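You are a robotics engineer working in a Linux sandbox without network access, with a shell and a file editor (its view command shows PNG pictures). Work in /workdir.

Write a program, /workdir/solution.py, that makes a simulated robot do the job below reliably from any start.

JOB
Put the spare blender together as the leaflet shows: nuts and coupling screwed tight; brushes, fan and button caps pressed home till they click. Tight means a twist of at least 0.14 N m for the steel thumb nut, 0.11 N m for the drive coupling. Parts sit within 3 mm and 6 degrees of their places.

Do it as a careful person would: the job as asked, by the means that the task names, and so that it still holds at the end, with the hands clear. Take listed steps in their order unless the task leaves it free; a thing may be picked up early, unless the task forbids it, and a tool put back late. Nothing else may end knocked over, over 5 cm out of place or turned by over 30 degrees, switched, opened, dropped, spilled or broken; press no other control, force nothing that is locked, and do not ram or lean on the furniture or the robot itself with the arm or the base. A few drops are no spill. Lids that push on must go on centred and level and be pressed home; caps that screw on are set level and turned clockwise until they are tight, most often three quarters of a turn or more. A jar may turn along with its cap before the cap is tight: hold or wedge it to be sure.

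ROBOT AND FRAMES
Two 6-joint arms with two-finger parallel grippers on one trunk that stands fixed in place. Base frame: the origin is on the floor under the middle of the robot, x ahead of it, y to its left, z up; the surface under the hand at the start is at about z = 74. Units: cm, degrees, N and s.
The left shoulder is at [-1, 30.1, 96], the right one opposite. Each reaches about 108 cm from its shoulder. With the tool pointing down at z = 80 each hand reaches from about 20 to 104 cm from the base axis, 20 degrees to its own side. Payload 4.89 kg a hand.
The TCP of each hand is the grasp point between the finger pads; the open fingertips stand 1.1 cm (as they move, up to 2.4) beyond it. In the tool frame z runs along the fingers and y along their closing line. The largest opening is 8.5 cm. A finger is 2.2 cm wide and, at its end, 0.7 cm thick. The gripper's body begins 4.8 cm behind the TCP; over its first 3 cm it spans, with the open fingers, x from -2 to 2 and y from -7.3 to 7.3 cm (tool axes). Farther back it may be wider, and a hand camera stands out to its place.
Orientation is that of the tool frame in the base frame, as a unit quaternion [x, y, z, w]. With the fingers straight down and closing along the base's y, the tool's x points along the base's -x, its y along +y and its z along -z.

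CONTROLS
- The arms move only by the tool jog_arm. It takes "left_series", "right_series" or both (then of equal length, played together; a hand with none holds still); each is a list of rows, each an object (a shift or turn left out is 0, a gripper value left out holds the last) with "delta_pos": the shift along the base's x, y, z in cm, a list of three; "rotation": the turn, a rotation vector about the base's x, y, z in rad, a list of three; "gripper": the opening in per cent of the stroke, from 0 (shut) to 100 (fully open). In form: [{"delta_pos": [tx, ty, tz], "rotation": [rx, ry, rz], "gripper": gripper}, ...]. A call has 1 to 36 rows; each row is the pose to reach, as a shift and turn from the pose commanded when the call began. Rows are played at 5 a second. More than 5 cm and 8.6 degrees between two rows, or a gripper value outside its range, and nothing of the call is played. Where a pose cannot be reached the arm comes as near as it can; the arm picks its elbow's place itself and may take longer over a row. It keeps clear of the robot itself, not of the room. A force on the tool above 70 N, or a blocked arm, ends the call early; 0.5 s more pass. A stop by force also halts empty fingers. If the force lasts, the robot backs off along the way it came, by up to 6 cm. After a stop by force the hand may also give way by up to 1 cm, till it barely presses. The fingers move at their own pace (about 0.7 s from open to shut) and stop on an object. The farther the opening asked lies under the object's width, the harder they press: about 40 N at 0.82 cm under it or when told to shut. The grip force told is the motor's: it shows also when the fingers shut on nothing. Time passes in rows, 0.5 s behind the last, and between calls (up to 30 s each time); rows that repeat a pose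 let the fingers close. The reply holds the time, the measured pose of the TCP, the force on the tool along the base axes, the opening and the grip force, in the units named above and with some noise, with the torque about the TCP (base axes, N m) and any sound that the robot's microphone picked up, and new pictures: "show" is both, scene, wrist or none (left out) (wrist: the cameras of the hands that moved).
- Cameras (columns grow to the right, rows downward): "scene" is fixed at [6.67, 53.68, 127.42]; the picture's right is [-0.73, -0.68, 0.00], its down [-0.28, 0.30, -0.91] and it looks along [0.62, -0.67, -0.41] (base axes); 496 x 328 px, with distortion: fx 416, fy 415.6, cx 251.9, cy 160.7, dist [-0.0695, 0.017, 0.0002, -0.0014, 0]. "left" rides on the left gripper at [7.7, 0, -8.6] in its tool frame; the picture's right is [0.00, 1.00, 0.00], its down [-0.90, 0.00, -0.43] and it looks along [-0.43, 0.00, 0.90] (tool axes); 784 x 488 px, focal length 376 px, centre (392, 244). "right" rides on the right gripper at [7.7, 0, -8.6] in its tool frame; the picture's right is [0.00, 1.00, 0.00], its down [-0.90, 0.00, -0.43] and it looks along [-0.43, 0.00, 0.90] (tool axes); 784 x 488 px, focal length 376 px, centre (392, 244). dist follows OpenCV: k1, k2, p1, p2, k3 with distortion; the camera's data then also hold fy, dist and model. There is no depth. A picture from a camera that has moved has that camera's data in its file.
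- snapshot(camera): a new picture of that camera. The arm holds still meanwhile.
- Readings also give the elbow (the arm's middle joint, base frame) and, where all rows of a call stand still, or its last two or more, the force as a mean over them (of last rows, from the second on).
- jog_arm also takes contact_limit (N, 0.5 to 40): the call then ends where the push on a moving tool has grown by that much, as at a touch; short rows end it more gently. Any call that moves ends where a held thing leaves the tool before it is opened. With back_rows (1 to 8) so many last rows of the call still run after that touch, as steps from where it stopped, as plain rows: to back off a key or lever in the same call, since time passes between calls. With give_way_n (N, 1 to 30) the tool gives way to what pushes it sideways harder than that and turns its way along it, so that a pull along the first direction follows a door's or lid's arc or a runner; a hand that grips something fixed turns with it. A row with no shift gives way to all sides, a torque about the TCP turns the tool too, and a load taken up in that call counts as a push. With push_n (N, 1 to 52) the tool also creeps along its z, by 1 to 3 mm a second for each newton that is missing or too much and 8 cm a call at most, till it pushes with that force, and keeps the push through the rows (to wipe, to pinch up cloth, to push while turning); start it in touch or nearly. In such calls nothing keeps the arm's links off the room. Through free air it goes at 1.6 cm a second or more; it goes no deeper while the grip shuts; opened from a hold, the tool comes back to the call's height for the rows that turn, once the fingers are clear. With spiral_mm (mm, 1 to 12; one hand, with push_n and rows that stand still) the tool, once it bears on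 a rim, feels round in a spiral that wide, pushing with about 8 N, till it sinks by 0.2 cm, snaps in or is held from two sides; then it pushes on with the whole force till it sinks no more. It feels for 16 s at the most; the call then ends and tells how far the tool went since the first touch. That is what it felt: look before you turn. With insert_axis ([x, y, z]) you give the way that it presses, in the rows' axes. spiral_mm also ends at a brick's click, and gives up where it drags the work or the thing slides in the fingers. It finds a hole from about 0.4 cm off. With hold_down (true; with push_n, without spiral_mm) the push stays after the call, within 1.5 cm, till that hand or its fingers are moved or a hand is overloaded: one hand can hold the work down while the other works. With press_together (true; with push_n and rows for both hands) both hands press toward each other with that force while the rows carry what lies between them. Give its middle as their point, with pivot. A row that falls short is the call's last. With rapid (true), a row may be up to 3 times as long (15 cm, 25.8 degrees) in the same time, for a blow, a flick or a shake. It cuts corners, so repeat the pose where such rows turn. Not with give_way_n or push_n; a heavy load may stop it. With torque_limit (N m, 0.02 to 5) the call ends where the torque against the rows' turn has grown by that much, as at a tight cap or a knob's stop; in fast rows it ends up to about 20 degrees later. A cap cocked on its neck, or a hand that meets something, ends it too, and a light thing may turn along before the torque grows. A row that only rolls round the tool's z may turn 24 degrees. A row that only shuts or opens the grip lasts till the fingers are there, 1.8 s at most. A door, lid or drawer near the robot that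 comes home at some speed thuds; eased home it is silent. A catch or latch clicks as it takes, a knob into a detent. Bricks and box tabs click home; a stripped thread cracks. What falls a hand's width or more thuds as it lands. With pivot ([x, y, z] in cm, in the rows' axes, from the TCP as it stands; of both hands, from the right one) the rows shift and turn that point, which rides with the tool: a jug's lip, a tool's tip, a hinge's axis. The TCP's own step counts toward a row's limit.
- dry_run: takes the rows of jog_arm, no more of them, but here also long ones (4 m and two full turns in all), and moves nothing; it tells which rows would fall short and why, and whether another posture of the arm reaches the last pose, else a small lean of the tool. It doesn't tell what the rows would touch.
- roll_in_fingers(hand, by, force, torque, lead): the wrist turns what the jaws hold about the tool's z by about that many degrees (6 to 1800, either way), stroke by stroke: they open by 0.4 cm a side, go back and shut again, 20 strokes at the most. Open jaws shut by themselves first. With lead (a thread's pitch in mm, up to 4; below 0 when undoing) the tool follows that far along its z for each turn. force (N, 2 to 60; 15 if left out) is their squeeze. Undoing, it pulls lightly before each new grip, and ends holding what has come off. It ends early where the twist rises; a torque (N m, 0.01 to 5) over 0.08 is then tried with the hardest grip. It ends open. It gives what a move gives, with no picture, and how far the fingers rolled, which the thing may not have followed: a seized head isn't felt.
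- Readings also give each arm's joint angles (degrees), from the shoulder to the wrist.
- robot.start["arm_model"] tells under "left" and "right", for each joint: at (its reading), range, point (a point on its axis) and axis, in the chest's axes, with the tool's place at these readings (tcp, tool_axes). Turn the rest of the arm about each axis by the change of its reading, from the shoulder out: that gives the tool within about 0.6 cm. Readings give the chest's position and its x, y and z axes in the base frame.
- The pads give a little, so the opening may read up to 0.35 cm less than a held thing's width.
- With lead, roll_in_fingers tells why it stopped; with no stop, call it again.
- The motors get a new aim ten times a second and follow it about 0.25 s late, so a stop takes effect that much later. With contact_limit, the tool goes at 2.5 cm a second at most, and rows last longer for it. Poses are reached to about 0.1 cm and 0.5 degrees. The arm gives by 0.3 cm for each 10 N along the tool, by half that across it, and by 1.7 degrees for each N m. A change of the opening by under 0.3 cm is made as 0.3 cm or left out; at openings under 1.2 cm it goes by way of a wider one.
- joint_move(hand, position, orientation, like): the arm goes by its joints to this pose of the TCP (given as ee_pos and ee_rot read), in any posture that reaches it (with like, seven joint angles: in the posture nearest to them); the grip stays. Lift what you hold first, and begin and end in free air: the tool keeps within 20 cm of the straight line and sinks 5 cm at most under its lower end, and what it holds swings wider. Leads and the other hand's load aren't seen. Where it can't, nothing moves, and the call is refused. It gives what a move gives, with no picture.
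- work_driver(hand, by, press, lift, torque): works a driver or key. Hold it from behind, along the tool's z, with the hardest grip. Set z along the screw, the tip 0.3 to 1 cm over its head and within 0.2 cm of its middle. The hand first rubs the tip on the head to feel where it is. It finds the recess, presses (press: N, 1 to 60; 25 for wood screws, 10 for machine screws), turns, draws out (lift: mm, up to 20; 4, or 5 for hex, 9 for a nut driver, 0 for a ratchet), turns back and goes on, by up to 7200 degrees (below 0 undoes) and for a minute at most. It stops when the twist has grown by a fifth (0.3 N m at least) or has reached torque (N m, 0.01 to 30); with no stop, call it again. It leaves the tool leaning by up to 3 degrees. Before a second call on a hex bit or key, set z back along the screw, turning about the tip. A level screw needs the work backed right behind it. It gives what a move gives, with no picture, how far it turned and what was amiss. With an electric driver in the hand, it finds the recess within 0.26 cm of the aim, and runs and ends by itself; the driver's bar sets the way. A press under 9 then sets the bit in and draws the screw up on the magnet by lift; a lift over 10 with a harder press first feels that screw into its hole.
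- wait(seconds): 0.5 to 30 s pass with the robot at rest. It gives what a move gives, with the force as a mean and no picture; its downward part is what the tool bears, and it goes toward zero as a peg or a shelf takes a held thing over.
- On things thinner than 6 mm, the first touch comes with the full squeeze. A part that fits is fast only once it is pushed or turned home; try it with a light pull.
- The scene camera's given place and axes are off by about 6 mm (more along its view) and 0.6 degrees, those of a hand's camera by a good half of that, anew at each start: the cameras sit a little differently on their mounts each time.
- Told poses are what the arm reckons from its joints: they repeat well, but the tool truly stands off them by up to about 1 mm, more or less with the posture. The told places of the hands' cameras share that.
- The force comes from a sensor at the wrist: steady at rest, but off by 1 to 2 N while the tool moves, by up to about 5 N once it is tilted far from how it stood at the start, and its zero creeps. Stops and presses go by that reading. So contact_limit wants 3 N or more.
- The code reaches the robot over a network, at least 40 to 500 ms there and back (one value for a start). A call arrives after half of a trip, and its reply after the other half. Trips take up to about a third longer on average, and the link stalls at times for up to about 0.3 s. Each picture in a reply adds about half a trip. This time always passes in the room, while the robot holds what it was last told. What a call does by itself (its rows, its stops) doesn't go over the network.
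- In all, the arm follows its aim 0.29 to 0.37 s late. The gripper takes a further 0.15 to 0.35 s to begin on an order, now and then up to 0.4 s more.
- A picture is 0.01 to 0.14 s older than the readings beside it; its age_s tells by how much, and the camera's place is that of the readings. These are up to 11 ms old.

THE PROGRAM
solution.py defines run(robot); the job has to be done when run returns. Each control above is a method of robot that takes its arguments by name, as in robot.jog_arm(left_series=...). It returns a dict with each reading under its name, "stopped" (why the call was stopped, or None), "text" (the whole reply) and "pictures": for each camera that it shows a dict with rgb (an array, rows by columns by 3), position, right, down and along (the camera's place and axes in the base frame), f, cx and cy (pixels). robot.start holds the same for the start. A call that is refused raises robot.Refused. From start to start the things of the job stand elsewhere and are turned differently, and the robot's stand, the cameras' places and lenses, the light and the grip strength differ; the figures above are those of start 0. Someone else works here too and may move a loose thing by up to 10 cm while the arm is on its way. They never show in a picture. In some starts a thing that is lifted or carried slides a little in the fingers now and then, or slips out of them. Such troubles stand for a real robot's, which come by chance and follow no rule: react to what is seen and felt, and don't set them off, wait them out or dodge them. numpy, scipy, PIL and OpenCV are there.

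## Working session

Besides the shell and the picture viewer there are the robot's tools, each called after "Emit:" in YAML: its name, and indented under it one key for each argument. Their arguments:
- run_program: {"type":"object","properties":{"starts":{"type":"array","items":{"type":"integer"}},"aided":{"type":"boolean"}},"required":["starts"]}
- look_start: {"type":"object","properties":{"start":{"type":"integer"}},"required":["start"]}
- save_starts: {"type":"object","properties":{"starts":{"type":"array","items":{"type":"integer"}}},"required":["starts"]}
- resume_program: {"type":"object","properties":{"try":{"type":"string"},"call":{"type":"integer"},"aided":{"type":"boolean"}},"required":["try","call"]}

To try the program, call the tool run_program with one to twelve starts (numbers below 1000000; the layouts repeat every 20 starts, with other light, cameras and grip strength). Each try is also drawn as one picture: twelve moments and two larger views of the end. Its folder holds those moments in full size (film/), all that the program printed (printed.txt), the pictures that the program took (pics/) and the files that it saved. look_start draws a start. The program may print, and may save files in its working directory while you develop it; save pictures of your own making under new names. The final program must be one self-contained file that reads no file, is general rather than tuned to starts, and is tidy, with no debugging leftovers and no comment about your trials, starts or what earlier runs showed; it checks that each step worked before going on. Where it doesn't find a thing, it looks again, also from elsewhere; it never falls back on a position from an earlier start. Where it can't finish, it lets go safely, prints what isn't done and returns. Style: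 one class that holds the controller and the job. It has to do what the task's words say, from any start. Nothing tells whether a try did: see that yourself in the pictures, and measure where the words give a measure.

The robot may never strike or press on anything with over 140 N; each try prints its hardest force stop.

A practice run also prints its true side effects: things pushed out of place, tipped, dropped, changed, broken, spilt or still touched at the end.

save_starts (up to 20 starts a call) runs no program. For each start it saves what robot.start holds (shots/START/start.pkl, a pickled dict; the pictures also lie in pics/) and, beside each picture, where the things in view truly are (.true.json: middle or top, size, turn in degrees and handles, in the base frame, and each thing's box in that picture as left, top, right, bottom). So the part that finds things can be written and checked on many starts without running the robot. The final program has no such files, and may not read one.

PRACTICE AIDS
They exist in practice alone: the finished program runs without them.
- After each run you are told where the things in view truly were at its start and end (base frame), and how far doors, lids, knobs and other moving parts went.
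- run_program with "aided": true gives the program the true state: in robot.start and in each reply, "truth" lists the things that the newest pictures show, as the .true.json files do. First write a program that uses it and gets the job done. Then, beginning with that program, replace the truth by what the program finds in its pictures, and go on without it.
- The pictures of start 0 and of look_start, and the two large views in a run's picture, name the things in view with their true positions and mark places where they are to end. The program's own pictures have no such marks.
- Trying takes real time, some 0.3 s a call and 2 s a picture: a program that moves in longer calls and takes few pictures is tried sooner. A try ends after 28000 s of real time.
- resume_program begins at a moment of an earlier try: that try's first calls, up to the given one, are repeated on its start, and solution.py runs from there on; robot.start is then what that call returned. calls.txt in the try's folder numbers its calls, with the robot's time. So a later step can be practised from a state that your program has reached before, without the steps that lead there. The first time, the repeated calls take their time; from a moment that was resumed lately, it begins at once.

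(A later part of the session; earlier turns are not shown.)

Emit:
run_program:
  starts: [5,6,7,8,10,11,14,15]
  aided: true

```text
start 5: the program crashed; ended at 3033 s after 1633 calls; force stops 0; side effects: none; picture: runs/044_start5/film.png
truly, at the start (base frame, cm): rubber mount middle [44.3, 1.9, 74.7], turned 134.0 degrees; rubber mount middle [47.9, -11.8, 74.7], turned -134.0 degrees; rubber mount middle [44.2, -16.5, 74.7], turned 91.0 degrees; rubber mount middle [43.9, 9.8, 74.7], turned 38.0 degrees; blender motor middle [74.1, -37.0, 79.2], turned -48.0 degrees; circuit board middle [74.6, -22.6, 77.0], turned -117.0 degrees; capacitor middle [54.2, 12.6, 75.6], turned -25.0 degrees; blender housing middle [77.7, 8.9, 78.6], turned -105.0 degrees; blender deck middle [71.9, -52.1, 75.1], turned -92.0 degrees; shaft seal middle [51.6, -1.1, 74.4], turned -40.0 degrees; carbon brush middle [56.1, -34.9, 74.7], turned -86.0 degrees; carbon brush middle [57.0, 5.3, 74.7], turned -10.0 degrees; cooling fan middle [64.9, -8.8, 74.7], turned -88.0 degrees; steel thumb nut middle [53.8, -57.7, 75.0], turned 105.0 degrees; steel thumb nut middle [47.6, -34.7, 75.0], turned -80.0 degrees; drive coupling middle [63.6, -32.9, 75.0], turned -75.0 degrees
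truly, at the end (base frame, cm): blender housing middle [59.1, -22.0, 80.2], turned -91.0 degrees; blender deck middle [58.9, -22.0, 85.9], turned -90.0 degrees; shaft seal middle [61.2, -22.0, 85.8], turned -109.0 degrees; steel thumb nut middle [56.4, -16.5, 87.0], turned -104.0 degrees; steel thumb nut middle [56.4, -27.5, 87.0], turned -96.0 degrees; drive coupling middle [61.2, -22.0, 87.8], turned 53.0 degrees; green button cap middle [53.1, -17.1, 86.1], turned 21.0 degrees; blue button cap middle [53.1, -20.3, 86.1], turned 12.0 degrees; yellow button cap middle [53.1, -23.5, 86.1], turned 13.0 degrees; red button cap middle [53.1, -26.7, 86.1], turned 28.0 degrees; oak stave middle [52.1, 35.8, 78.2], turned -90.0 degrees; oak stave middle [56.9, 40.3, 78.2], turned -90.0 degrees; oak stave middle [52.1, 31.3, 78.2], turned -90.0 degrees; oak stave middle [56.9, 35.8, 78.2], turned -90.0 degrees; oak stave middle [56.9, 31.3, 78.2], turned -90.0 degrees; oak stave middle [52.1, 26.8, 78.2], turned -90.0 degrees
practice ended; failed: []
Traceback (most recent call last):
  File "solution.py", line 1883, in run
    raise SystemError('practice build, not a solution')
SystemError: practice build, not a solution

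start 6: the program crashed; ended at 4657 s after 2190 calls; force stops 0; side effects: none; picture: runs/044_start6/film.png
truly, at the start (base frame, cm): rubber mount middle [64.4, 4.9, 74.7], turned 100.0 degrees; rubber mount middle [37.0, 3.0, 74.7], turned 119.0 degrees; rubber mount middle [41.6, -18.9, 74.7], turned 73.0 degrees; rubber mount middle [65.1, 1.2, 74.7], turned 23.0 degrees; blender motor middle [69.9, -36.5, 79.2], turned -65.0 degrees; circuit board middle [74.7, -11.6, 77.0], turned -86.0 degrees; capacitor middle [56.0, 6.2, 75.6], turned -39.0 degrees; blender housing middle [81.6, 10.2, 78.6], turned 107.0 degrees; blender deck middle [71.6, -51.6, 75.1], turned -89.0 degrees; shaft seal middle [59.0, 13.5, 74.4], turned -73.0 degrees; carbon brush middle [52.0, -9.7, 74.7], turned 63.0 degrees; carbon brush middle [68.4, -8.9, 74.7], turned 114.0 degrees; cooling fan middle [76.5, -21.2, 74.7], turned -92.0 degrees; steel thumb nut middle [63.5, -5.9, 75.0], turned -18.0 degrees; steel thumb nut middle [73.2, -27.8, 75.0], turned -46.0 degrees; drive coupling middle [57.5, -53.3, 75.0], turned -140.0 degrees
truly, at the end (base frame, cm): blender housing middle [59.1, -22.0, 80.2], turned 89.0 degrees; blender deck middle [58.9, -21.9, 85.9], turned -90.0 degrees; shaft seal middle [61.3, -22.0, 85.8], turned -130.0 degrees; carbon brush middle [64.8, -2.7, 75.4], turned 62.0 degrees; cooling fan middle [79.4, -19.0, 74.7], turned 141.0 degrees; steel thumb nut middle [56.4, -27.4, 87.0], turned -1.0 degrees; steel thumb nut middle [56.5, -16.4, 87.0], turned 120.0 degrees; drive coupling middle [61.2, -22.0, 87.8], turned -147.0 degrees; green button cap middle [53.2, -17.0, 86.1], turned 30.0 degrees; blue button cap middle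 [53.2, -20.2, 86.1], turned 65.0 degrees; yellow button cap middle [38.0, -21.0, 75.0], turned -45.0 degrees; red button cap middle [53.1, -26.6, 86.1], turned 176.0 degrees; oak stave middle [52.1, 40.3, 78.2], turned -90.0 degrees; oak stave middle [52.1, 35.8, 78.2], turned -90.0 degrees; oak stave middle [56.9, 40.3, 78.2], turned -90.0 degrees; oak stave middle [52.1, 31.3, 78.2], turned -90.0 degrees
practice ended; failed: ['brush', 'fan', 'board', 'yellow']
Traceback (most recent call last):
  File "solution.py", line 1883, in run
    raise SystemError('practice build, not a solution')
SystemError: practice build, not a solution

start 7: the program crashed; ended at 3393 s after 1981 calls; force stops 0; side effects: none; picture: runs/044_start7/film.png
truly, at the start (base frame, cm): rubber mount middle [70.9, 5.1, 74.7], turned 152.0 degrees; rubber mount middle [58.7, 23.9, 74.7], turned -178.0 degrees; rubber mount middle [44.4, 7.4, 74.7], turned -26.0 degrees; rubber mount middle [69.9, -1.2, 74.7], turned 58.0 degrees; blender motor middle [79.5, -22.2, 79.1], turned -161.0 degrees; circuit board middle [80.3, -5.0, 77.0], turned -78.0 degrees; capacitor middle [62.9, 11.3, 75.6], turned 30.0 degrees; blender housing middle [76.1, 15.0, 78.6], turned -91.0 degrees; blender deck middle [76.9, -48.7, 75.1], turned -89.0 degrees; shaft seal middle [51.7, -6.8, 74.4], turned -152.0 degrees; carbon brush middle [58.4, 2.5, 74.7], turned 25.0 degrees; carbon brush middle [74.5, -6.6, 74.7], turned 52.0 degrees; cooling fan middle [47.9, -22.8, 74.7], turned 159.0 degrees; steel thumb nut middle [48.3, -32.7, 75.0], turned 60.0 degrees; steel thumb nut middle [59.0, -39.4, 75.0], turned 12.0 degrees; drive coupling middle [58.0, -53.3, 75.0], turned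 49.0 degrees
truly, at the end (base frame, cm): blender motor middle [66.1, -17.2, 82.1], turned -91.0 degrees; blender housing middle [63.9, -17.1, 80.2], turned -91.0 degrees; blender deck middle [63.8, -17.1, 85.9], turned -91.0 degrees; shaft seal middle [45.6, 15.1, 75.2], turned 102.0 degrees; cooling fan middle [73.0, 2.4, 74.7], turned -157.0 degrees; steel thumb nut middle [61.2, -22.6, 87.0], turned 37.0 degrees; steel thumb nut middle [61.3, -11.6, 87.0], turned -105.0 degrees; drive coupling middle [66.1, -17.2, 87.8], turned 0.0 degrees; green button cap middle [58.1, -12.3, 86.1], turned 45.0 degrees; blue button cap middle [58.0, -15.5, 86.1], turned -64.0 degrees; yellow button cap middle [58.0, -18.7, 86.1], turned 138.0 degrees; red button cap middle [57.9, -21.9, 86.1], turned -84.0 degrees; oak stave middle [57.1, 45.3, 78.2], turned -90.0 degrees; oak stave middle [57.1, 40.8, 78.2], turned -90.0 degrees; oak stave middle [57.1, 36.3, 78.2], turned -90.0 degrees; oak stave middle [61.9, 45.3, 78.2], turned -90.0 degrees
practice ended; failed: ['fan', 'seal']
Traceback (most recent call last):
  File "solution.py", line 1883, in run
    raise SystemError('practice build, not a solution')
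SystemError: practice build, not a solution

start 8: the program crashed; ended at 4682 s after 2361 calls; force stops 0; side effects: none; picture: runs/044_start8/film.png
truly, at the start (base frame, cm): rubber mount middle [57.3, -13.1, 74.7], turned -143.0 degrees; rubber mount middle [82.4, -17.6, 74.7], turned 33.0 degrees; rubber mount middle [52.5, -6.7, 74.7], turned 133.0 degrees; rubber mount middle [80.3, -28.5, 74.7], turned 120.0 degrees; blender motor middle [66.6, -37.8, 79.1], turned -23.0 degrees; circuit board middle [84.2, -10.0, 77.0], turned -98.0 degrees; capacitor middle [78.1, -3.0, 75.6], turned -108.0 degrees; blender housing middle [84.8, 9.4, 78.6], turned 113.0 degrees; blender deck middle [82.5, -51.0, 75.1], turned -90.0 degrees; shaft seal middle [66.1, 13.4, 74.4], turned 70.0 degrees; carbon brush middle [57.3, -29.7, 74.7], turned 165.0 degrees; carbon brush middle [63.7, -11.8, 74.7], turned -122.0 degrees; cooling fan middle [86.7, -26.0, 74.7], turned -16.0 degrees; steel thumb nut middle [68.6, -56.2, 75.0], turned -6.0 degrees; steel thumb nut middle [58.7, -47.4, 75.0], turned -113.0 degrees; drive coupling middle [49.9, -21.4, 75.0], turned 72.0 degrees
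truly, at the end (base frame, cm): blender housing middle [69.0, -21.9, 80.2], turned 91.0 degrees; blender deck middle [69.1, -21.9, 85.9], turned -90.0 degrees; steel thumb nut middle [66.3, -16.5, 87.0], turned -169.0 degrees; steel thumb nut middle [66.4, -27.5, 87.0], turned -55.0 degrees; drive coupling middle [71.2, -22.0, 87.8], turned -30.0 degrees; green button cap middle [63.3, -17.1, 86.1], turned -116.0 degrees; blue button cap middle [63.3, -20.3, 86.1], turned -40.0 degrees; yellow button cap middle [63.3, -23.5, 86.1], turned -71.0 degrees; red button cap middle [63.3, -26.7, 86.1], turned 97.0 degrees; oak stave middle [62.1, 40.2, 78.2], turned -90.0 degrees; oak stave middle [62.1, 35.7, 78.2], turned -90.0 degrees; oak stave middle [62.1, 31.2, 78.2], turned -90.0 degrees; oak stave middle [66.9, 40.2, 78.2], turned -90.0 degrees; oak stave middle [66.9, 35.7, 78.2], turned -90.0 degrees; oak stave middle [62.1, 26.7, 78.2], turned -90.0 degrees; oak stave middle [66.9, 31.2, 78.2], turned -90.0 degrees
practice ended; failed: ['brush', 'fan', 'capacitor']
Traceback (most recent call last):
  File "solution.py", line 1883, in run
    raise SystemError('practice build, not a solution')
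SystemError: practice build, not a solution

start 10: the program crashed; ended at 3081 s after 1748 calls; force stops 0; side effects: none; picture: runs/044_start10/film.png
truly, at the start (base frame, cm): rubber mount middle [53.5, -5.1, 74.7], turned 26.0 degrees; rubber mount middle [70.9, 0.0, 74.7], turned 125.0 degrees; rubber mount middle [53.2, 16.9, 74.7], turned -155.0 degrees; rubber mount middle [51.1, 10.4, 74.7], turned -179.0 degrees; blender motor middle [78.8, -32.1, 79.1], turned 145.0 degrees; circuit board middle [78.5, -16.7, 77.0], turned -83.0 degrees; capacitor middle [42.6, 0.2, 75.6], turned 91.0 degrees; blender housing middle [72.3, 16.2, 78.6], turned -91.0 degrees; blender deck middle [83.3, -47.8, 75.1], turned -94.0 degrees; shaft seal middle [60.1, 9.8, 74.4], turned 149.0 degrees; carbon brush middle [80.5, -7.4, 74.7], turned -141.0 degrees; carbon brush middle [51.1, -16.6, 74.7], turned -71.0 degrees; cooling fan middle [68.1, -32.6, 74.7], turned -159.0 degrees; steel thumb nut middle [41.0, -44.2, 75.0], turned -84.0 degrees; steel thumb nut middle [66.2, -42.3, 75.0], turned 83.0 degrees; drive coupling middle [54.7, -35.2, 75.0], turned 176.0 degrees
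truly, at the end (base frame, cm): circuit board middle [57.8, -14.9, 78.5], turned -91.0 degrees; blender housing middle [64.0, -16.6, 80.2], turned -91.0 degrees; blender deck middle [64.0, -16.7, 85.9], turned -91.0 degrees; shaft seal middle [66.2, -16.7, 85.8], turned 116.0 degrees; steel thumb nut middle [61.3, -22.1, 87.0], turned -13.0 degrees; steel thumb nut middle [61.4, -11.1, 87.0], turned 119.0 degrees; drive coupling middle [66.2, -16.7, 87.8], turned -154.0 degrees; green button cap middle [58.3, -11.8, 86.1], turned -85.0 degrees; blue button cap middle [58.2, -15.0, 86.1], turned -167.0 degrees; yellow button cap middle [58.2, -18.2, 86.1], turned -159.0 degrees; red button cap middle [58.2, -21.4, 86.1], turned -35.0 degrees; oak stave middle [57.1, 45.3, 78.2], turned -90.0 degrees; oak stave middle [57.1, 40.8, 78.2], turned -90.0 degrees; oak stave middle [57.1, 36.3, 78.2], turned -90.0 degrees; oak stave middle [61.9, 45.3, 78.2], turned -90.0 degrees; oak stave middle [57.1, 31.8, 78.2], turned -90.0 degrees
practice ended; failed: ['brush']
Traceback (most recent call last):
  File "solution.py", line 1883, in run
    raise SystemError('practice build, not a solution')
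SystemError: practice build, not a solution

start 11: the program crashed; ended at 1449 s after 677 calls; force stops 0; side effects: none; picture: runs/044_start11/film.png
truly, at the start (base frame, cm): rubber mount middle [41.9, -1.5, 74.7], turned 113.0 degrees; rubber mount middle [68.6, -0.9, 74.7], turned 92.0 degrees; rubber mount middle [43.7, 6.1, 74.7], turned -1.0 degrees; rubber mount middle [52.4, 18.1, 74.7], turned 149.0 degrees; blender motor middle [70.1, -36.8, 79.1], turned -100.0 degrees; circuit board middle [73.9, -14.4, 77.0], turned -83.0 degrees; capacitor middle [67.5, -6.2, 75.6], turned -73.0 degrees; blender housing middle [78.2, 10.8, 78.6], turned -2.0 degrees; blender deck middle [72.5, -51.0, 75.1], turned -90.0 degrees; shaft seal middle [57.9, 7.6, 74.4], turned -126.0 degrees; carbon brush middle [37.1, -7.9, 74.7], turned -51.0 degrees; carbon brush middle [53.0, -11.0, 74.7], turned -117.0 degrees; cooling fan middle [72.5, -27.3, 74.7], turned -78.0 degrees; steel thumb nut middle [47.0, -10.6, 75.0], turned 35.0 degrees; steel thumb nut middle [44.7, -17.7, 75.0], turned -152.0 degrees; drive coupling middle [46.4, -28.2, 75.0], turned -27.0 degrees
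truly, at the end (base frame, cm): rubber mount middle [54.5, -25.4, 76.3], turned 114.0 degrees; rubber mount middle [67.1, -3.1, 74.7], turned -1.0 degrees; blender motor middle [60.0, -22.1, 81.7], turned -90.0 degrees; circuit board middle [73.9, -14.4, 77.0], turned -83.0 degrees; capacitor middle [67.5, -6.2, 75.6], turned -73.0 degrees; blender housing middle [78.2, 10.8, 78.6], turned -2.0 degrees; blender deck middle [72.5, -51.0, 75.1], turned -90.0 degrees; shaft seal middle [57.9, 7.6, 74.4], turned -126.0 degrees; carbon brush middle [37.1, -7.9, 74.7], turned -51.0 degrees; carbon brush middle [53.0, -11.0, 74.7], turned -117.0 degrees; cooling fan middle [72.5, -27.3, 74.7], turned -78.0 degrees; steel thumb nut middle [47.0, -10.6, 75.0], turned 35.0 degrees; steel thumb nut middle [44.7, -17.7, 75.0], turned -152.0 degrees; drive coupling middle [46.4, -28.2, 75.0], turned -27.0 degrees; green button cap middle [38.4, -39.0, 74.6], turned 166.0 degrees; blue button cap middle [58.4, -48.2, 74.6], turned -42.0 degrees
practice ended; failed: ['mount', 'mount', 'motor']
Traceback (most recent call last):
  File "solution.py", line 1883, in run
    raise SystemError('practice build, not a solution')
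SystemError: practice build, not a solution

start 14: the program crashed; ended at 3700 s after 1862 calls; force stops 1, the hardest at 70 N; side effects: none; picture: runs/044_start14/film.png
truly, at the start (base frame, cm): rubber mount middle [56.1, 11.3, 74.7], turned -105.0 degrees; rubber mount middle [34.2, -22.0, 74.7], turned 157.0 degrees; rubber mount middle [40.0, -13.2, 74.7], turned -12.0 degrees; rubber mount middle [59.9, 9.4, 74.7], turned 93.0 degrees; blender motor middle [50.8, -37.8, 79.1], turned 92.0 degrees; circuit board middle [76.3, -14.4, 77.0], turned -79.0 degrees; capacitor middle [73.4, 17.0, 75.6], turned 124.0 degrees; blender housing middle [71.8, 4.4, 78.6], turned 11.0 degrees; blender deck middle [70.5, -53.5, 75.1], turned 90.0 degrees; shaft seal middle [58.0, 4.7, 74.4], turned -77.0 degrees; carbon brush middle [45.9, -0.7, 74.7], turned 77.0 degrees; carbon brush middle [53.8, -6.7, 74.7], turned -53.0 degrees; cooling fan middle [61.0, -37.0, 74.7], turned -30.0 degrees; steel thumb nut middle [71.1, -17.2, 75.0], turned 92.0 degrees; steel thumb nut middle [55.8, -51.1, 75.0], turned 147.0 degrees; drive coupling middle [75.6, -33.1, 75.0], turned 5.0 degrees
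truly, at the end (base frame, cm): capacitor middle [39.3, -21.5, 74.8], turned -47.0 degrees; blender housing middle [59.0, -22.1, 80.2], turned -90.0 degrees; blender deck middle [59.1, -22.1, 85.9], turned -90.0 degrees; shaft seal middle [61.3, -22.0, 85.8], turned 45.0 degrees; carbon brush middle [58.7, -6.4, 76.7], turned 180.0 degrees; steel thumb nut middle [56.4, -16.5, 87.0], turned 171.0 degrees; steel thumb nut middle [56.4, -27.5, 87.0], turned 1.0 degrees; drive coupling middle [61.2, -22.0, 87.8], turned -58.0 degrees; green button cap middle [53.3, -17.3, 86.1], turned -129.0 degrees; blue button cap middle [53.3, -20.5, 86.1], turned 141.0 degrees; yellow button cap middle [36.3, -23.5, 75.0], turned -92.0 degrees; red button cap middle [53.3, -26.9, 86.1], turned -85.0 degrees; oak stave middle [52.1, 40.3, 78.2], turned -90.0 degrees; oak stave middle [52.1, 35.8, 78.2], turned -90.0 degrees; oak stave middle [56.9, 40.3, 78.2], turned -90.0 degrees; oak stave middle [52.1, 31.3, 78.2], turned -90.0 degrees
practice ended; failed: ['brush', 'capacitor', 'yellow']
Traceback (most recent call last):
  File "solution.py", line 1883, in run
    raise SystemError('practice build, not a solution')
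SystemError: practice build, not a solution

start 15: the program crashed; ended at 3245 s after 1865 calls; force stops 0; side effects: none; picture: runs/044_start15/film.png
truly, at the start (base frame, cm): rubber mount middle [64.4, 12.0, 74.7], turned -100.0 degrees; rubber mount middle [60.4, 12.3, 74.7], turned -76.0 degrees; rubber mount middle [51.5, -13.4, 74.7], turned -3.0 degrees; rubber mount middle [47.2, 14.7, 74.7], turned 10.0 degrees; blender motor middle [55.6, -31.1, 79.2], turned -122.0 degrees; circuit board middle [82.7, -10.0, 77.0], turned -80.0 degrees; capacitor middle [75.3, -7.7, 75.6], turned 33.0 degrees; blender housing middle [76.9, 16.4, 78.6], turned -82.0 degrees; blender deck middle [76.2, -48.8, 75.1], turned 8.0 degrees; shaft seal middle [51.9, -0.5, 74.4], turned -58.0 degrees; carbon brush middle [43.0, 9.8, 74.7], turned -50.0 degrees; carbon brush middle [63.4, -30.9, 74.7], turned -100.0 degrees; cooling fan middle [71.2, -33.3, 74.7], turned -49.0 degrees; steel thumb nut middle [82.7, -35.2, 75.0], turned 153.0 degrees; steel thumb nut middle [79.6, -29.1, 75.0], turned -70.0 degrees; drive coupling middle [78.3, -22.9, 75.0], turned -23.0 degrees
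truly, at the end (base frame, cm): blender housing middle [64.0, -16.9, 80.2], turned -90.0 degrees; blender deck middle [63.9, -16.9, 85.9], turned -91.0 degrees; shaft seal middle [66.2, -17.0, 85.8], turned -177.0 degrees; cooling fan middle [55.5, -35.0, 74.7], turned -11.0 degrees; steel thumb nut middle [61.3, -11.5, 87.0], turned -169.0 degrees; steel thumb nut middle [61.4, -22.5, 87.0], turned 4.0 degrees; drive coupling middle [66.1, -16.9, 87.8], turned 110.0 degrees; green button cap middle [58.2, -12.0, 86.1], turned -68.0 degrees; blue button cap middle [58.1, -15.2, 86.1], turned 126.0 degrees; yellow button cap middle [58.1, -18.4, 86.1], turned 111.0 degrees; red button cap middle [58.1, -21.6, 86.1], turned 38.0 degrees; oak stave middle [57.1, 45.3, 78.2], turned -90.0 degrees; oak stave middle [57.1, 40.8, 78.2], turned -90.0 degrees; oak stave middle [57.1, 36.3, 78.2], turned -90.0 degrees; oak stave middle [61.9, 45.3, 78.2], turned -90.0 degrees; oak stave middle [57.1, 31.8, 78.2], turned -90.0 degrees
practice ended; failed: ['fan']
Traceback (most recent call last):
  File "solution.py", line 1883, in run
    raise SystemError('practice build, not a solution')
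SystemError: practice build, not a solution
```

```bash
cd /workdir && cp final/solution.py solution.py; for r in runs/044_*; do echo "== $r"; grep -h "^RESULT" $r/log.txt | awk '{printf "%s:%s%s ",$3,($4=="ok"?"":"FAIL"),$5} END{print ""}'; done
```

```text
== runs/044_start10
mount:1 mount:1 mount:0 mount:0 motor:0 brush:FAIL brush:2 fan:1 capacitor:1 board:1 housing:0 deck:1 nut:1 nut:1 seal:1 coupling:1 green:1 blue:1 yellow:1 red:1 
== runs/044_start11
mount:FAIL mount:FAIL mount:1 mount:1 motor:FAIL 
== runs/044_start14
mount:3 mount:1 mount:0 mount:0 motor:1 brush:1 brush:FAIL fan:1 capacitor:FAIL board:1 housing:0 deck:1 nut:1 nut:1 seal:1 coupling:1 green:1 blue:2 yellow:FAIL red:1 
== runs/044_start15
mount:0 mount:1 mount:1 mount:0 motor:0 brush:1 brush:2 fan:FAIL capacitor:1 board:2 housing:0 deck:0 nut:1 nut:1 seal:4 coupling:1 green:1 blue:2 yellow:1 red:1 
== runs/044_start5
mount:1 mount:0 mount:1 mount:1 motor:1 brush:1 brush:2 fan:1 capacitor:1 board:1 housing:0 deck:0 nut:1 nut:5 seal:1 coupling:1 green:1 blue:1 yellow:2 red:2 
== runs/044_start6
mount:0 mount:1 mount:1 mount:1 motor:0 brush:2 brush:FAIL fan:FAIL capacitor:1 board:FAIL housing:1 deck:1 nut:1 nut:5 seal:1 coupling:1 green:3 blue:1 yellow:FAIL red:1 
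== runs/044_start7
mount:1 mount:0 mount:3 mount:0 motor:0 brush:1 brush:2 fan:FAIL capacitor:1 board:1 housing:0 deck:0 nut:1 nut:1 seal:FAIL coupling:1 green:1 blue:1 yellow:1 red:1 
== runs/044_start8
mount:0 mount:1 mount:1 mount:1 motor:0 brush:FAIL brush:1 fan:FAIL capacitor:FAIL board:3 housing:1 deck:1 nut:1 nut:2 seal:1 coupling:1 green:2 blue:1 yellow:3 red:1 
```

```bash
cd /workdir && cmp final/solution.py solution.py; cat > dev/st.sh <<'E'
#!/bin/bash
# st.sh RUN STEP : short log of one step
awk -v k=$2 '/^#### step/{on=($3==k)} on' runs/$1/log.txt | grep -v "checkpoint\|^   #\|^!!!!\|   grip\|^hold.*True" | sed 's/  */ /g; s/\[ /[/g; s/ \]/]/g' | cut -c1-${3:-150}
E
chmod +x dev/st.sh; for a in "15 7" "6 7" "7 7" "8 7"; do set -- $a; echo "=========== $1"; dev/st.sh 044_start$1 $2 | head -24; done
```

```text
=========== 15
#### step 7 fan
plan fan right 2.43 [66.13 -16.95 82.48] #425
seen [71.21 -33.3 74.] [0.01 -0.05 -0.01] True
DROP fan from [67.07 -19.77 94.6] #443
MISHAP fan let go #443
search fan False [55.49 -34.98 74.] [-0. 0. 1.]
 TRUTH [([55.6, -35.0, 74.7], 179, -11.0)]
plan fan right 2.60 [66.13 -16.95 82.48] #453
MISHAP fan the fan is not where it was #457
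search fan True [55.49 -34.98 74.] [-0. 0. 1.]
 TRUTH [([55.6, -35.0, 74.7], 179, -11.0)]
MISHAP fan the fan is not to be seen #502
search fan False [55.52 -35. 74.] [-0. 0. 1.]
 TRUTH [([55.6, -35.0, 74.7], 179, -11.0)]
plan fan right 2.60 [66.13 -16.95 82.48] #510
MISHAP fan the fan is not where it was #514
search fan True [55.52 -35. 74.] [-0. 0. 1.]
 TRUTH [([55.6, -35.0, 74.7], 179, -11.0)]
MISHAP fan the fan is not to be seen #559
search fan False [55.49 -35. 74.01] [-0. 0. 1.]
 TRUTH [([55.6, -35.0, 74.7], 179, -11.0)]
plan fan right 2.60 [66.13 -16.95 82.48] #567
MISHAP fan the fan is not where it was #571
search fan True [55.49 -35. 74.01] [-0. 0. 1.]
=========== 6
#### step 7 fan
plan fan right 2.20 [61.14 -21.84 82.48] #567
seen [76.4 -21.19 74.] [-0. 0.01 0.01] True
DROP fan from [67. -21.59 90.11] #591
MISHAP fan let go #591
search fan False [76.89 -21.53 73.99] [-0. 0. 1.]
 TRUTH [([77.0, -21.6, 74.7], 180, 152.0)]
plan fan right 2.26 [61.14 -21.84 82.48] #601
MISHAP fan the fan is not where it was #605
search fan True [76.89 -21.53 73.99] [-0. 0. 1.]
 TRUTH [([77.0, -21.6, 74.7], 180, 152.0)]
MISHAP fan the fan is not to be seen #650
search fan False [76.92 -21.53 74.] [-0. -0. 1.]
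 TRUTH [([77.0, -21.6, 74.7], 180, 152.0)]
plan fan right 2.28 [61.14 -21.84 82.48] #658
MISHAP fan the fan is not where it was #662
search fan True [76.92 -21.53 74.] [-0. -0. 1.]
 TRUTH [([77.0, -21.6, 74.7], 180, 152.0)]
MISHAP fan the fan is not to be seen #707
search fan False [76.92 -21.52 74.] [-0. -0. 1.]
 TRUTH [([77.0, -21.6, 74.7], 180, 152.0)]
plan fan right 2.27 [61.14 -21.84 82.48] #715
MISHAP fan the fan is not where it was #719
search fan False [60.67 -23.04 75.53] [0. -0. 1.]
=========== 7
#### step 7 fan
plan fan right 1.98 [66.28 -17.04 82.48] #528
seen [47.87 -22.85 74.] [-0.04 -0.02 -0.] True
DROP fan from [56.42 -20.07 87.63] #546
MISHAP fan let go #546
search fan False [46.33 -18.33 74.] [0. 0. 1.]
 TRUTH [([46.4, -18.3, 74.7], 180, -48.0)]
plan fan right 1.96 [66.28 -17.04 82.48] #556
MISHAP fan the fan is not where it was #560
search fan True [46.33 -18.33 74.] [0. 0. 1.]
 TRUTH [([46.4, -18.3, 74.7], 180, -48.0)]
MISHAP fan the fan is not to be seen #605
search fan False [46.34 -18.29 74.01] [-0. -0. 1.]
 TRUTH [([46.4, -18.3, 74.7], 180, -48.0)]
plan fan right 1.96 [66.28 -17.04 82.48] #613
seen [46.35 -18.32 74.] [0.01 -0.03 -0.01] True
enter True [66.27 -16.96 82.48] off [0.01 -0.05 0.12]
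placed fan [66.27 -16.96 82.48] 0.00
 TRUTH [([66.3, -16.9, 83.3], 180, 24.0)]
MISHAP fan the fan sits too high #654
plan fan right 2.48 [66.31 -17.02 82.48] #654
seen [66.25 -16.93 83.73] [-0.02 -0.02 0.01] True
 spiral #673 p [66.12 -17.28 85.92] F [4.2 4.3 8.2] w 5.24 g 36.40
enter False [66.27 -16.95 82.48] off [-0.16 -0.21 1.3]
=========== 8
#### step 7 fan
plan fan right 2.18 [71.13 -21.99 82.48] #747
seen [86.63 -25.91 74.] [0.05 -0.02 -0.] True
DROP fan from [75.01 -22.95 92.98] #760
MISHAP fan let go #760
search fan False [73.83 -31.04 74.] [-0. -0. 1.]
 TRUTH [([73.7, -30.9, 75.6], 21, -158.0)]
plan fan right 4.71 [71.13 -21.99 82.48] #807
MISHAP fan the fan is not where it was #811
search fan True [73.83 -31.04 74.] [-0. -0. 1.]
 TRUTH [([73.7, -30.9, 75.6], 21, -158.0)]
MISHAP fan the fan is not to be seen #856
search fan False [73.71 -30.91 74.01] [-0. -0. 1.]
 TRUTH [([73.7, -30.9, 75.6], 21, -158.0)]
plan fan right 4.51 [71.13 -21.99 82.48] #903
MISHAP fan the fan is not where it was #907
search fan True [73.71 -30.91 74.01] [-0. -0. 1.]
 TRUTH [([73.7, -30.9, 75.6], 21, -158.0)]
MISHAP fan the fan is not to be seen #952
search fan False [73.9 -31. 74.01] [-0. 0. 1.]
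 TRUTH [([73.7, -30.9, 75.6], 21, -158.0)]
plan fan right 4.78 [71.13 -21.99 82.48] #997
MISHAP fan the fan is not where it was #1001
search fan True [73.9 -31. 74.01] [-0. 0. 1.]
```

```bash
cd /workdir && for a in "10 5" "14 6" "6 6" "8 5"; do set -- $a; echo "=========== $1"; dev/st.sh 044_start$1 $2 170 | head -22; done
```

```text
=========== 10
#### step 5 brush
plan brush right 19.38 [63.67 -2.82 75.23] #278
seen [51.6 -17.93 74.66] [0. -0.02 -0.03] True
plan brush right 10.56 [66.23 -13.31 79.24] #293
seen [63.74 -2.89 74.52] [-0.03 -0. 0.14] True
DROP brush from [66.23 -13.31 83.64] #312
MISHAP brush let go #312
search brush False [58.78 -17.61 78.41] [-0. 0. -1.]
 TRUTH [([80.5, -7.4, 74.7], 90, -141.0), ([66.4, -13.6, 81.9], 11, 52.0)]
plan brush right 92.01 [49. -13.25 76.88] #359
MISHAP brush the brush is not where it was #363
search brush False [67.93 -16.17 76.19] [0.73 0.68 -0.]
 TRUTH [([80.5, -7.4, 74.7], 90, -141.0), ([66.4, -13.6, 81.9], 11, 52.0)]
MISHAP brush no hand can get at the brush #408
search brush True [67.93 -16.17 76.19] [0.73 0.68 -0.]
 TRUTH [([80.5, -7.4, 74.7], 90, -141.0), ([66.4, -13.6, 81.9], 11, 52.0)]
MISHAP brush the brush is not to be seen #455
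search brush True [67.93 -16.17 76.19] [0.73 0.68 -0.]
 TRUTH [([80.5, -7.4, 74.7], 90, -141.0), ([66.4, -13.6, 81.9], 11, 52.0)]
MISHAP brush the brush is not to be seen #500
search brush True [67.93 -16.17 76.19] [0.73 0.68 -0.]
 TRUTH [([80.5, -7.4, 74.7], 90, -141.0), ([66.4, -13.6, 81.9], 11, 52.0)]
=========== 14
#### step 6 brush
plan brush right 19.45 [58.63 -7.97 75.22] #398
seen [54.32 -8.27 74.66] [-0.31 -0.18 -0.02] True
DROP brush from [58.08 -8.18 78.77] #416
MISHAP brush let go #416
search brush True [58.62 -7.97 78.94] [0. 0. 1.]
 TRUTH [([61.2, -18.6, 80.8], 1, 169.0), ([58.8, -6.4, 76.7], 90, 179.0)]
MISHAP brush the brush is not to be seen #463
search brush False [53.56 -17.85 78.41] [-0. 0. -1.]
 TRUTH [([61.2, -18.6, 80.8], 1, 169.0), ([58.8, -6.4, 76.7], 90, 179.0)]
plan brush right 91.38 [44. -22. 76.88] #508
MISHAP brush the brush is not where it was #510
search brush True [53.56 -17.85 78.41] [-0. 0. -1.]
 TRUTH [([61.2, -18.6, 80.8], 1, 169.0), ([58.8, -6.4, 76.7], 90, 179.0)]
MISHAP brush the brush is not to be seen #557
search brush True [53.56 -17.85 78.41] [-0. 0. -1.]
 TRUTH [([61.2, -18.6, 80.8], 1, 169.0), ([58.8, -6.4, 76.7], 90, 179.0)]
MISHAP brush the brush is not to be seen #602
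search brush True [53.56 -17.85 78.41] [-0. 0. -1.]
 TRUTH [([61.2, -18.6, 80.8], 1, 169.0), ([58.8, -6.4, 76.7], 90, 179.0)]
MISHAP brush the brush is not to be seen #647
search brush True [53.56 -17.85 78.41] [-0. 0. -1.]
=========== 6
#### step 6 brush
plan brush right 45.97 [71.05 -3.05 74.68] #435
seen [67.8 -7.58 74.66] [0.07 -0.01 -0.01] True
plan brush right 19.25 [58.71 -7.89 75.22] #454
seen [71.25 -2.84 74.66] [0.2 0.22 0.] True
DROP brush from [63.42 -6.58 78.21] #475
MISHAP brush let go #475
search brush False [64.75 -2.69 76.85] [0. 0. -1.]
 TRUTH [([61.2, -18.6, 80.8], 1, 16.0), ([64.8, -2.7, 75.4], 180, 62.0)]
plan brush right 57.33 [70.05 -1.05 74.68] #485
seen [64.76 -2.64 76.88] [0. 0.05 0.03] True
MISHAP brush the brush is not in the fingers #499
plan brush right 57.20 [70.05 -1.05 74.68] #501
seen [64.75 -2.65 76.88] [-0.01 -0.02 0.] True
MISHAP brush the brush is not in the fingers #519
plan brush right 57.22 [70.05 -1.05 74.68] #521
seen [64.76 -2.65 76.88] [0.01 -0. 0.] True
MISHAP brush the brush is not in the fingers #529
plan brush right 57.23 [70.05 -1.05 74.68] #531
seen [64.75 -2.65 76.88] [-0.02 0. 0.] True
MISHAP brush the brush is not in the fingers #541
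plan brush right 57.22 [70.05 -1.05 74.68] #543
=========== 8
#### step 5 brush
plan brush right 22.79 [68.6 -7.85 75.21] #274
seen [62.9 -13. 74.66] [0.07 -0.05 -0.02] True
plan brush right 10.56 [71.17 -18.64 79.24] #296
seen [68.6 -7.88 74.39] [-0.07 0.02 0.03] True
DROP brush from [70.89 -17.14 83.18] #309
MISHAP brush let go #309
search brush False [70.67 -18.44 76.24] [0.1 0.99 -0.]
 TRUTH [([57.3, -29.7, 74.7], 90, 165.0), ([70.8, -17.0, 76.3], 90, 0.0)]
plan brush right 28.74 [68.67 -7.9 75.21] #356
seen [70.78 -18.44 76.24] [0.11 -0.01 0.01] False
plan brush right 26.02 [68.67 -7.9 75.21] #360
seen [70.76 -18.43 76.25] [-0.02 0.01 0.] True
MISHAP brush the fingers met something over the brush #368
search brush False [70.8 -18.44 76.22] [-0.02 1. -0.]
 TRUTH [([57.3, -29.7, 74.7], 90, 165.0), ([70.8, -17.0, 76.3], 90, 0.0)]
plan brush right 30.74 [68.66 -3.1 75.21] #413
seen [70.76 -18.49 76.28] [-0.04 -0.06 0.06] True
MISHAP brush the fingers met something over the brush #426
search brush False [70.77 -18.43 76.25] [-0.03 1. -0.]
 TRUTH [([57.3, -29.7, 74.7], 90, 165.0), ([70.8, -17.0, 76.3], 90, 0.0)]
plan brush right 22.97 makeshift [40.66 -23.09 74.86] #473
```

```bash
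cd /workdir && for a in "11 0" "14 8" "8 8" "6 9" "7 14" "6 18" "14 18"; do set -- $a; echo "=========== $1"; dev/st.sh 044_start$1 $2 190 | head -15; done
```

```text
=========== 11
#### step 0 mount
plan mount right 7.60 [58.49 -24.78 76.33] #48
seen [41.9 -1.58 74.] [0.04 0.07 0.02] True
DROP mount from [56.81 -22.46 83.2] #72
MISHAP mount let go #72
search mount False [55.3 -25.12 76.33] [-0.91 -0.42 -0.]
 TRUTH [([54.7, -25.3, 76.3], 90, 115.0), ([68.6, -0.9, 74.7], 0, 92.0), ([43.7, 6.1, 74.7], 0, -1.0), ([52.4, 18.1, 74.7], 0, 149.0)]
MISHAP mount no hand can get at the mount #82
search mount False [55.31 -25.14 76.28] [-0.92 -0.39 0.]
 TRUTH [([54.7, -25.3, 76.3], 90, 115.0), ([68.6, -0.9, 74.7], 0, 92.0), ([43.7, 6.1, 74.7], 0, -1.0), ([52.4, 18.1, 74.7], 0, 149.0)]
MISHAP mount no hand can get at the mount #90
search mount False [54.86 -25.97 76.26] [-0.26 0.97 -0.]
 TRUTH [([54.7, -25.3, 76.3], 90, 115.0), ([68.6, -0.9, 74.7], 0, 92.0), ([43.7, 6.1, 74.7], 0, -1.0), ([52.4, 18.1, 74.7], 0, 149.0)]
MISHAP mount no hand can get at the mount #98
search mount False [54.92 -25.98 76.21] [-0.25 0.97 -0.]
=========== 14
#### step 8 capacitor
plan capacitor right 3.62 [53.26 -26.61 75.6] #755
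seen [73.38 16.99 74.] [-0.2 -0.04 -0.01] True
DROP capacitor from [60.81 -10.25 85.42] #770
MISHAP capacitor let go #770
search capacitor False [69.52 -5.32 74.73] [-0.91 -0.42 0.]
 TRUTH [([68.1, -5.9, 74.8], 90, 114.0)]
plan capacitor right 2.06 makeshift [43.66 -23.44 74.97] #780
seen [69.53 -5.11 74.77] [0.01 0.21 0.04] True
MISHAP capacitor the capacitor is not in the fingers #795
plan capacitor right 2.86 makeshift [41.56 -22.66 74.97] #797
seen [68. -6.94 74.77] [-1.53 -1.83 -0.] False
MISHAP capacitor no hand can get at the capacitor #801
search capacitor False [69.79 -4.32 74.71] [-0.58 -0.82 -0.]
 TRUTH [([68.8, -5.6, 74.8], 90, 147.0)]
=========== 8
#### step 8 capacitor
plan capacitor right 3.07 [63.24 -26.49 75.6] #1048
seen [78.08 -2.97 74.] [0.02 0. 0.] True
DROP capacitor from [63.24 -26.49 81.57] #1065
MISHAP capacitor let go #1065
search capacitor False [62.34 -26.73 76.32] [0.89 0.45 0.]
 TRUTH [([63.8, -26.2, 77.8], 32, -168.0)]
plan capacitor right 8.05 makeshift [40.3 -23.51 74.97] #1112
MISHAP capacitor the capacitor is not where it was #1116
search capacitor False [63.57 -26.15 78.74] [0. -0. -1.]
 TRUTH [([63.8, -26.2, 77.8], 32, -168.0)]
plan capacitor right 91.67 [53.79 -29. 77.17] #1161
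MISHAP capacitor the capacitor is not where it was #1165
search capacitor True [63.57 -26.15 78.74] [0. -0. -1.]
 TRUTH [([63.8, -26.2, 77.8], 32, -168.0)]
=========== 6
#### step 9 board
plan board right 3.20 [53.47 -20.39 75.7] #847
seen [75.25 -11.5 74.19] [-0.15 0.04 -0.01] True
DROP board from [58.94 -18.19 88.53] #865
MISHAP board let go #865
search board True [53.38 -20.39 88.55] [-0. -0. 1.]
 TRUTH [([56.8, -17.6, 79.7], 26, -149.0)]
MISHAP board the board is not to be seen #912
search board True [53.38 -20.39 88.55] [-0. -0. 1.]
 TRUTH [([56.8, -17.6, 79.7], 26, -149.0)]
MISHAP board the board is not to be seen #957
search board True [53.38 -20.39 88.55] [-0. -0. 1.]
 TRUTH [([56.8, -17.6, 79.7], 26, -149.0)]
MISHAP board the board is not to be seen #1004
search board True [53.38 -20.39 88.55] [-0. -0. 1.]
=========== 7
#### step 14 seal
plan seal right 2.53 [66.2 -17.02 85.32] #1186
seen [51.63 -6.74 74.] [0. 0.01 0.] True
DROP seal from [58.91 -11.9 89.01] #1204
MISHAP seal let go #1204
search seal True [62.61 -14.46 91.24] [0.01 -0. 1.]
 TRUTH [([45.6, 15.1, 75.2], 90, 102.0)]
MISHAP seal the seal is not to be seen #1253
search seal True [62.61 -14.46 91.24] [0.01 -0. 1.]
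 TRUTH [([45.6, 15.1, 75.2], 90, 102.0)]
MISHAP seal the seal is not to be seen #1298
search seal True [62.61 -14.46 91.24] [0.01 -0. 1.]
 TRUTH [([45.6, 15.1, 75.2], 90, 102.0)]
MISHAP seal the seal is not to be seen #1343
search seal True [62.61 -14.46 91.24] [0.01 -0. 1.]
=========== 6
#### step 18 yellow
plan yellow right 4.06 [53.07 -23.43 85.51] #1939
seen [47.45 -8.09 74.] [0.01 -0. 0.] True
DROP yellow from [50.25 -15.77 88.91] #1954
MISHAP yellow let go #1954
search yellow False [28.84 -1.67 75.3] [0. 0. -1.]
 TRUTH []
plan yellow left 54.03 [37.54 -21.46 75.02] #2002
seen [28.8 -1.43 75.3] [-0.03 0.24 0.] True
MISHAP yellow the left hand fell short #2020
MISHAP yellow the left hand fell short #2021
MISHAP yellow the left hand fell short #2022
plan yellow left 16.99 [38. -7. 74.] #2028
seen [38.25 -20.42 75.01] [-0.21 0.12 -0.01] False
plan yellow left 16.95 [38. -7. 74.] #2033
=========== 14
#### step 18 yellow
plan yellow right 8.48 [38. -23. 74.] #1606
seen [37.6 -34.45 74.] [-0.04 0.01 0.] True
DROP yellow from [37.6 -34.45 76.52] #1630
MISHAP yellow let go #1630
search yellow False [38.94 -36.35 74.04] [-0. 0. 1.]
 TRUTH []
plan yellow right 8.49 [39. -23. 74.] #1640
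seen [38.9 -36.3 74.] [-0.04 0.06 -0.04] True
plan yellow right 4.06 [53.29 -23.73 85.51] #1660
MISHAP yellow the yellow is not where it was #1664
search yellow False [41.59 -25.01 75.28] [0. 0. -1.]
 TRUTH []
plan yellow right 90.05 [38. -30. 75.3] #1672
seen [41.59 -24.99 75.3] [0. 0.01 0.02] True
```

```bash
cd /workdir; ls; ls final dev; wc final/solution.py; cmp final/solution.py solution.py; cat /tmp/ed.py
```

```text
data
dev
final
pics
runs
shots
solution.py
start0
view
dev:
ORDER
core.py
core_old.py
devtail.py
e1.py
e2.py
find.py
g1.py
geo.py
job.py
job_old.py
kin.py
lib0.py
logtail.py
m1.py
m2.py
m3.py
m4.py
m5.py
mk.sh
mont.py
montage.py
move.py
off.py
offf.py
ortho.py
par1.pkl
par2.pkl
par2l.pkl
pfit.py
pr.py
s2_a.pkl
see.py
sm.py
st.sh
strip.py
tail0.py
vis.py
x1.py
x2.py
x20.py
x21.py
x3.py
x30.py
x4.py
x5.py
x6.py
x7.py
x8.py
x9.py
xlib.py

final:
solution.py
v1.py
v2.py
v3.py
v4.py
v5.py
 1786 12065 97960 final/solution.py
F='/workdir/final/solution.py'
def sub(a,b):
    s=open(F).read(); assert s.count(a)==1,(s.count(a),a); open(F,'w').write(s.replace(a,b))
def between(a,b,new):
    s=open(F).read(); i=s.index(a); k=s.index(b,i+1); open(F,'w').write(s[:i]+new+s[k:])
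```

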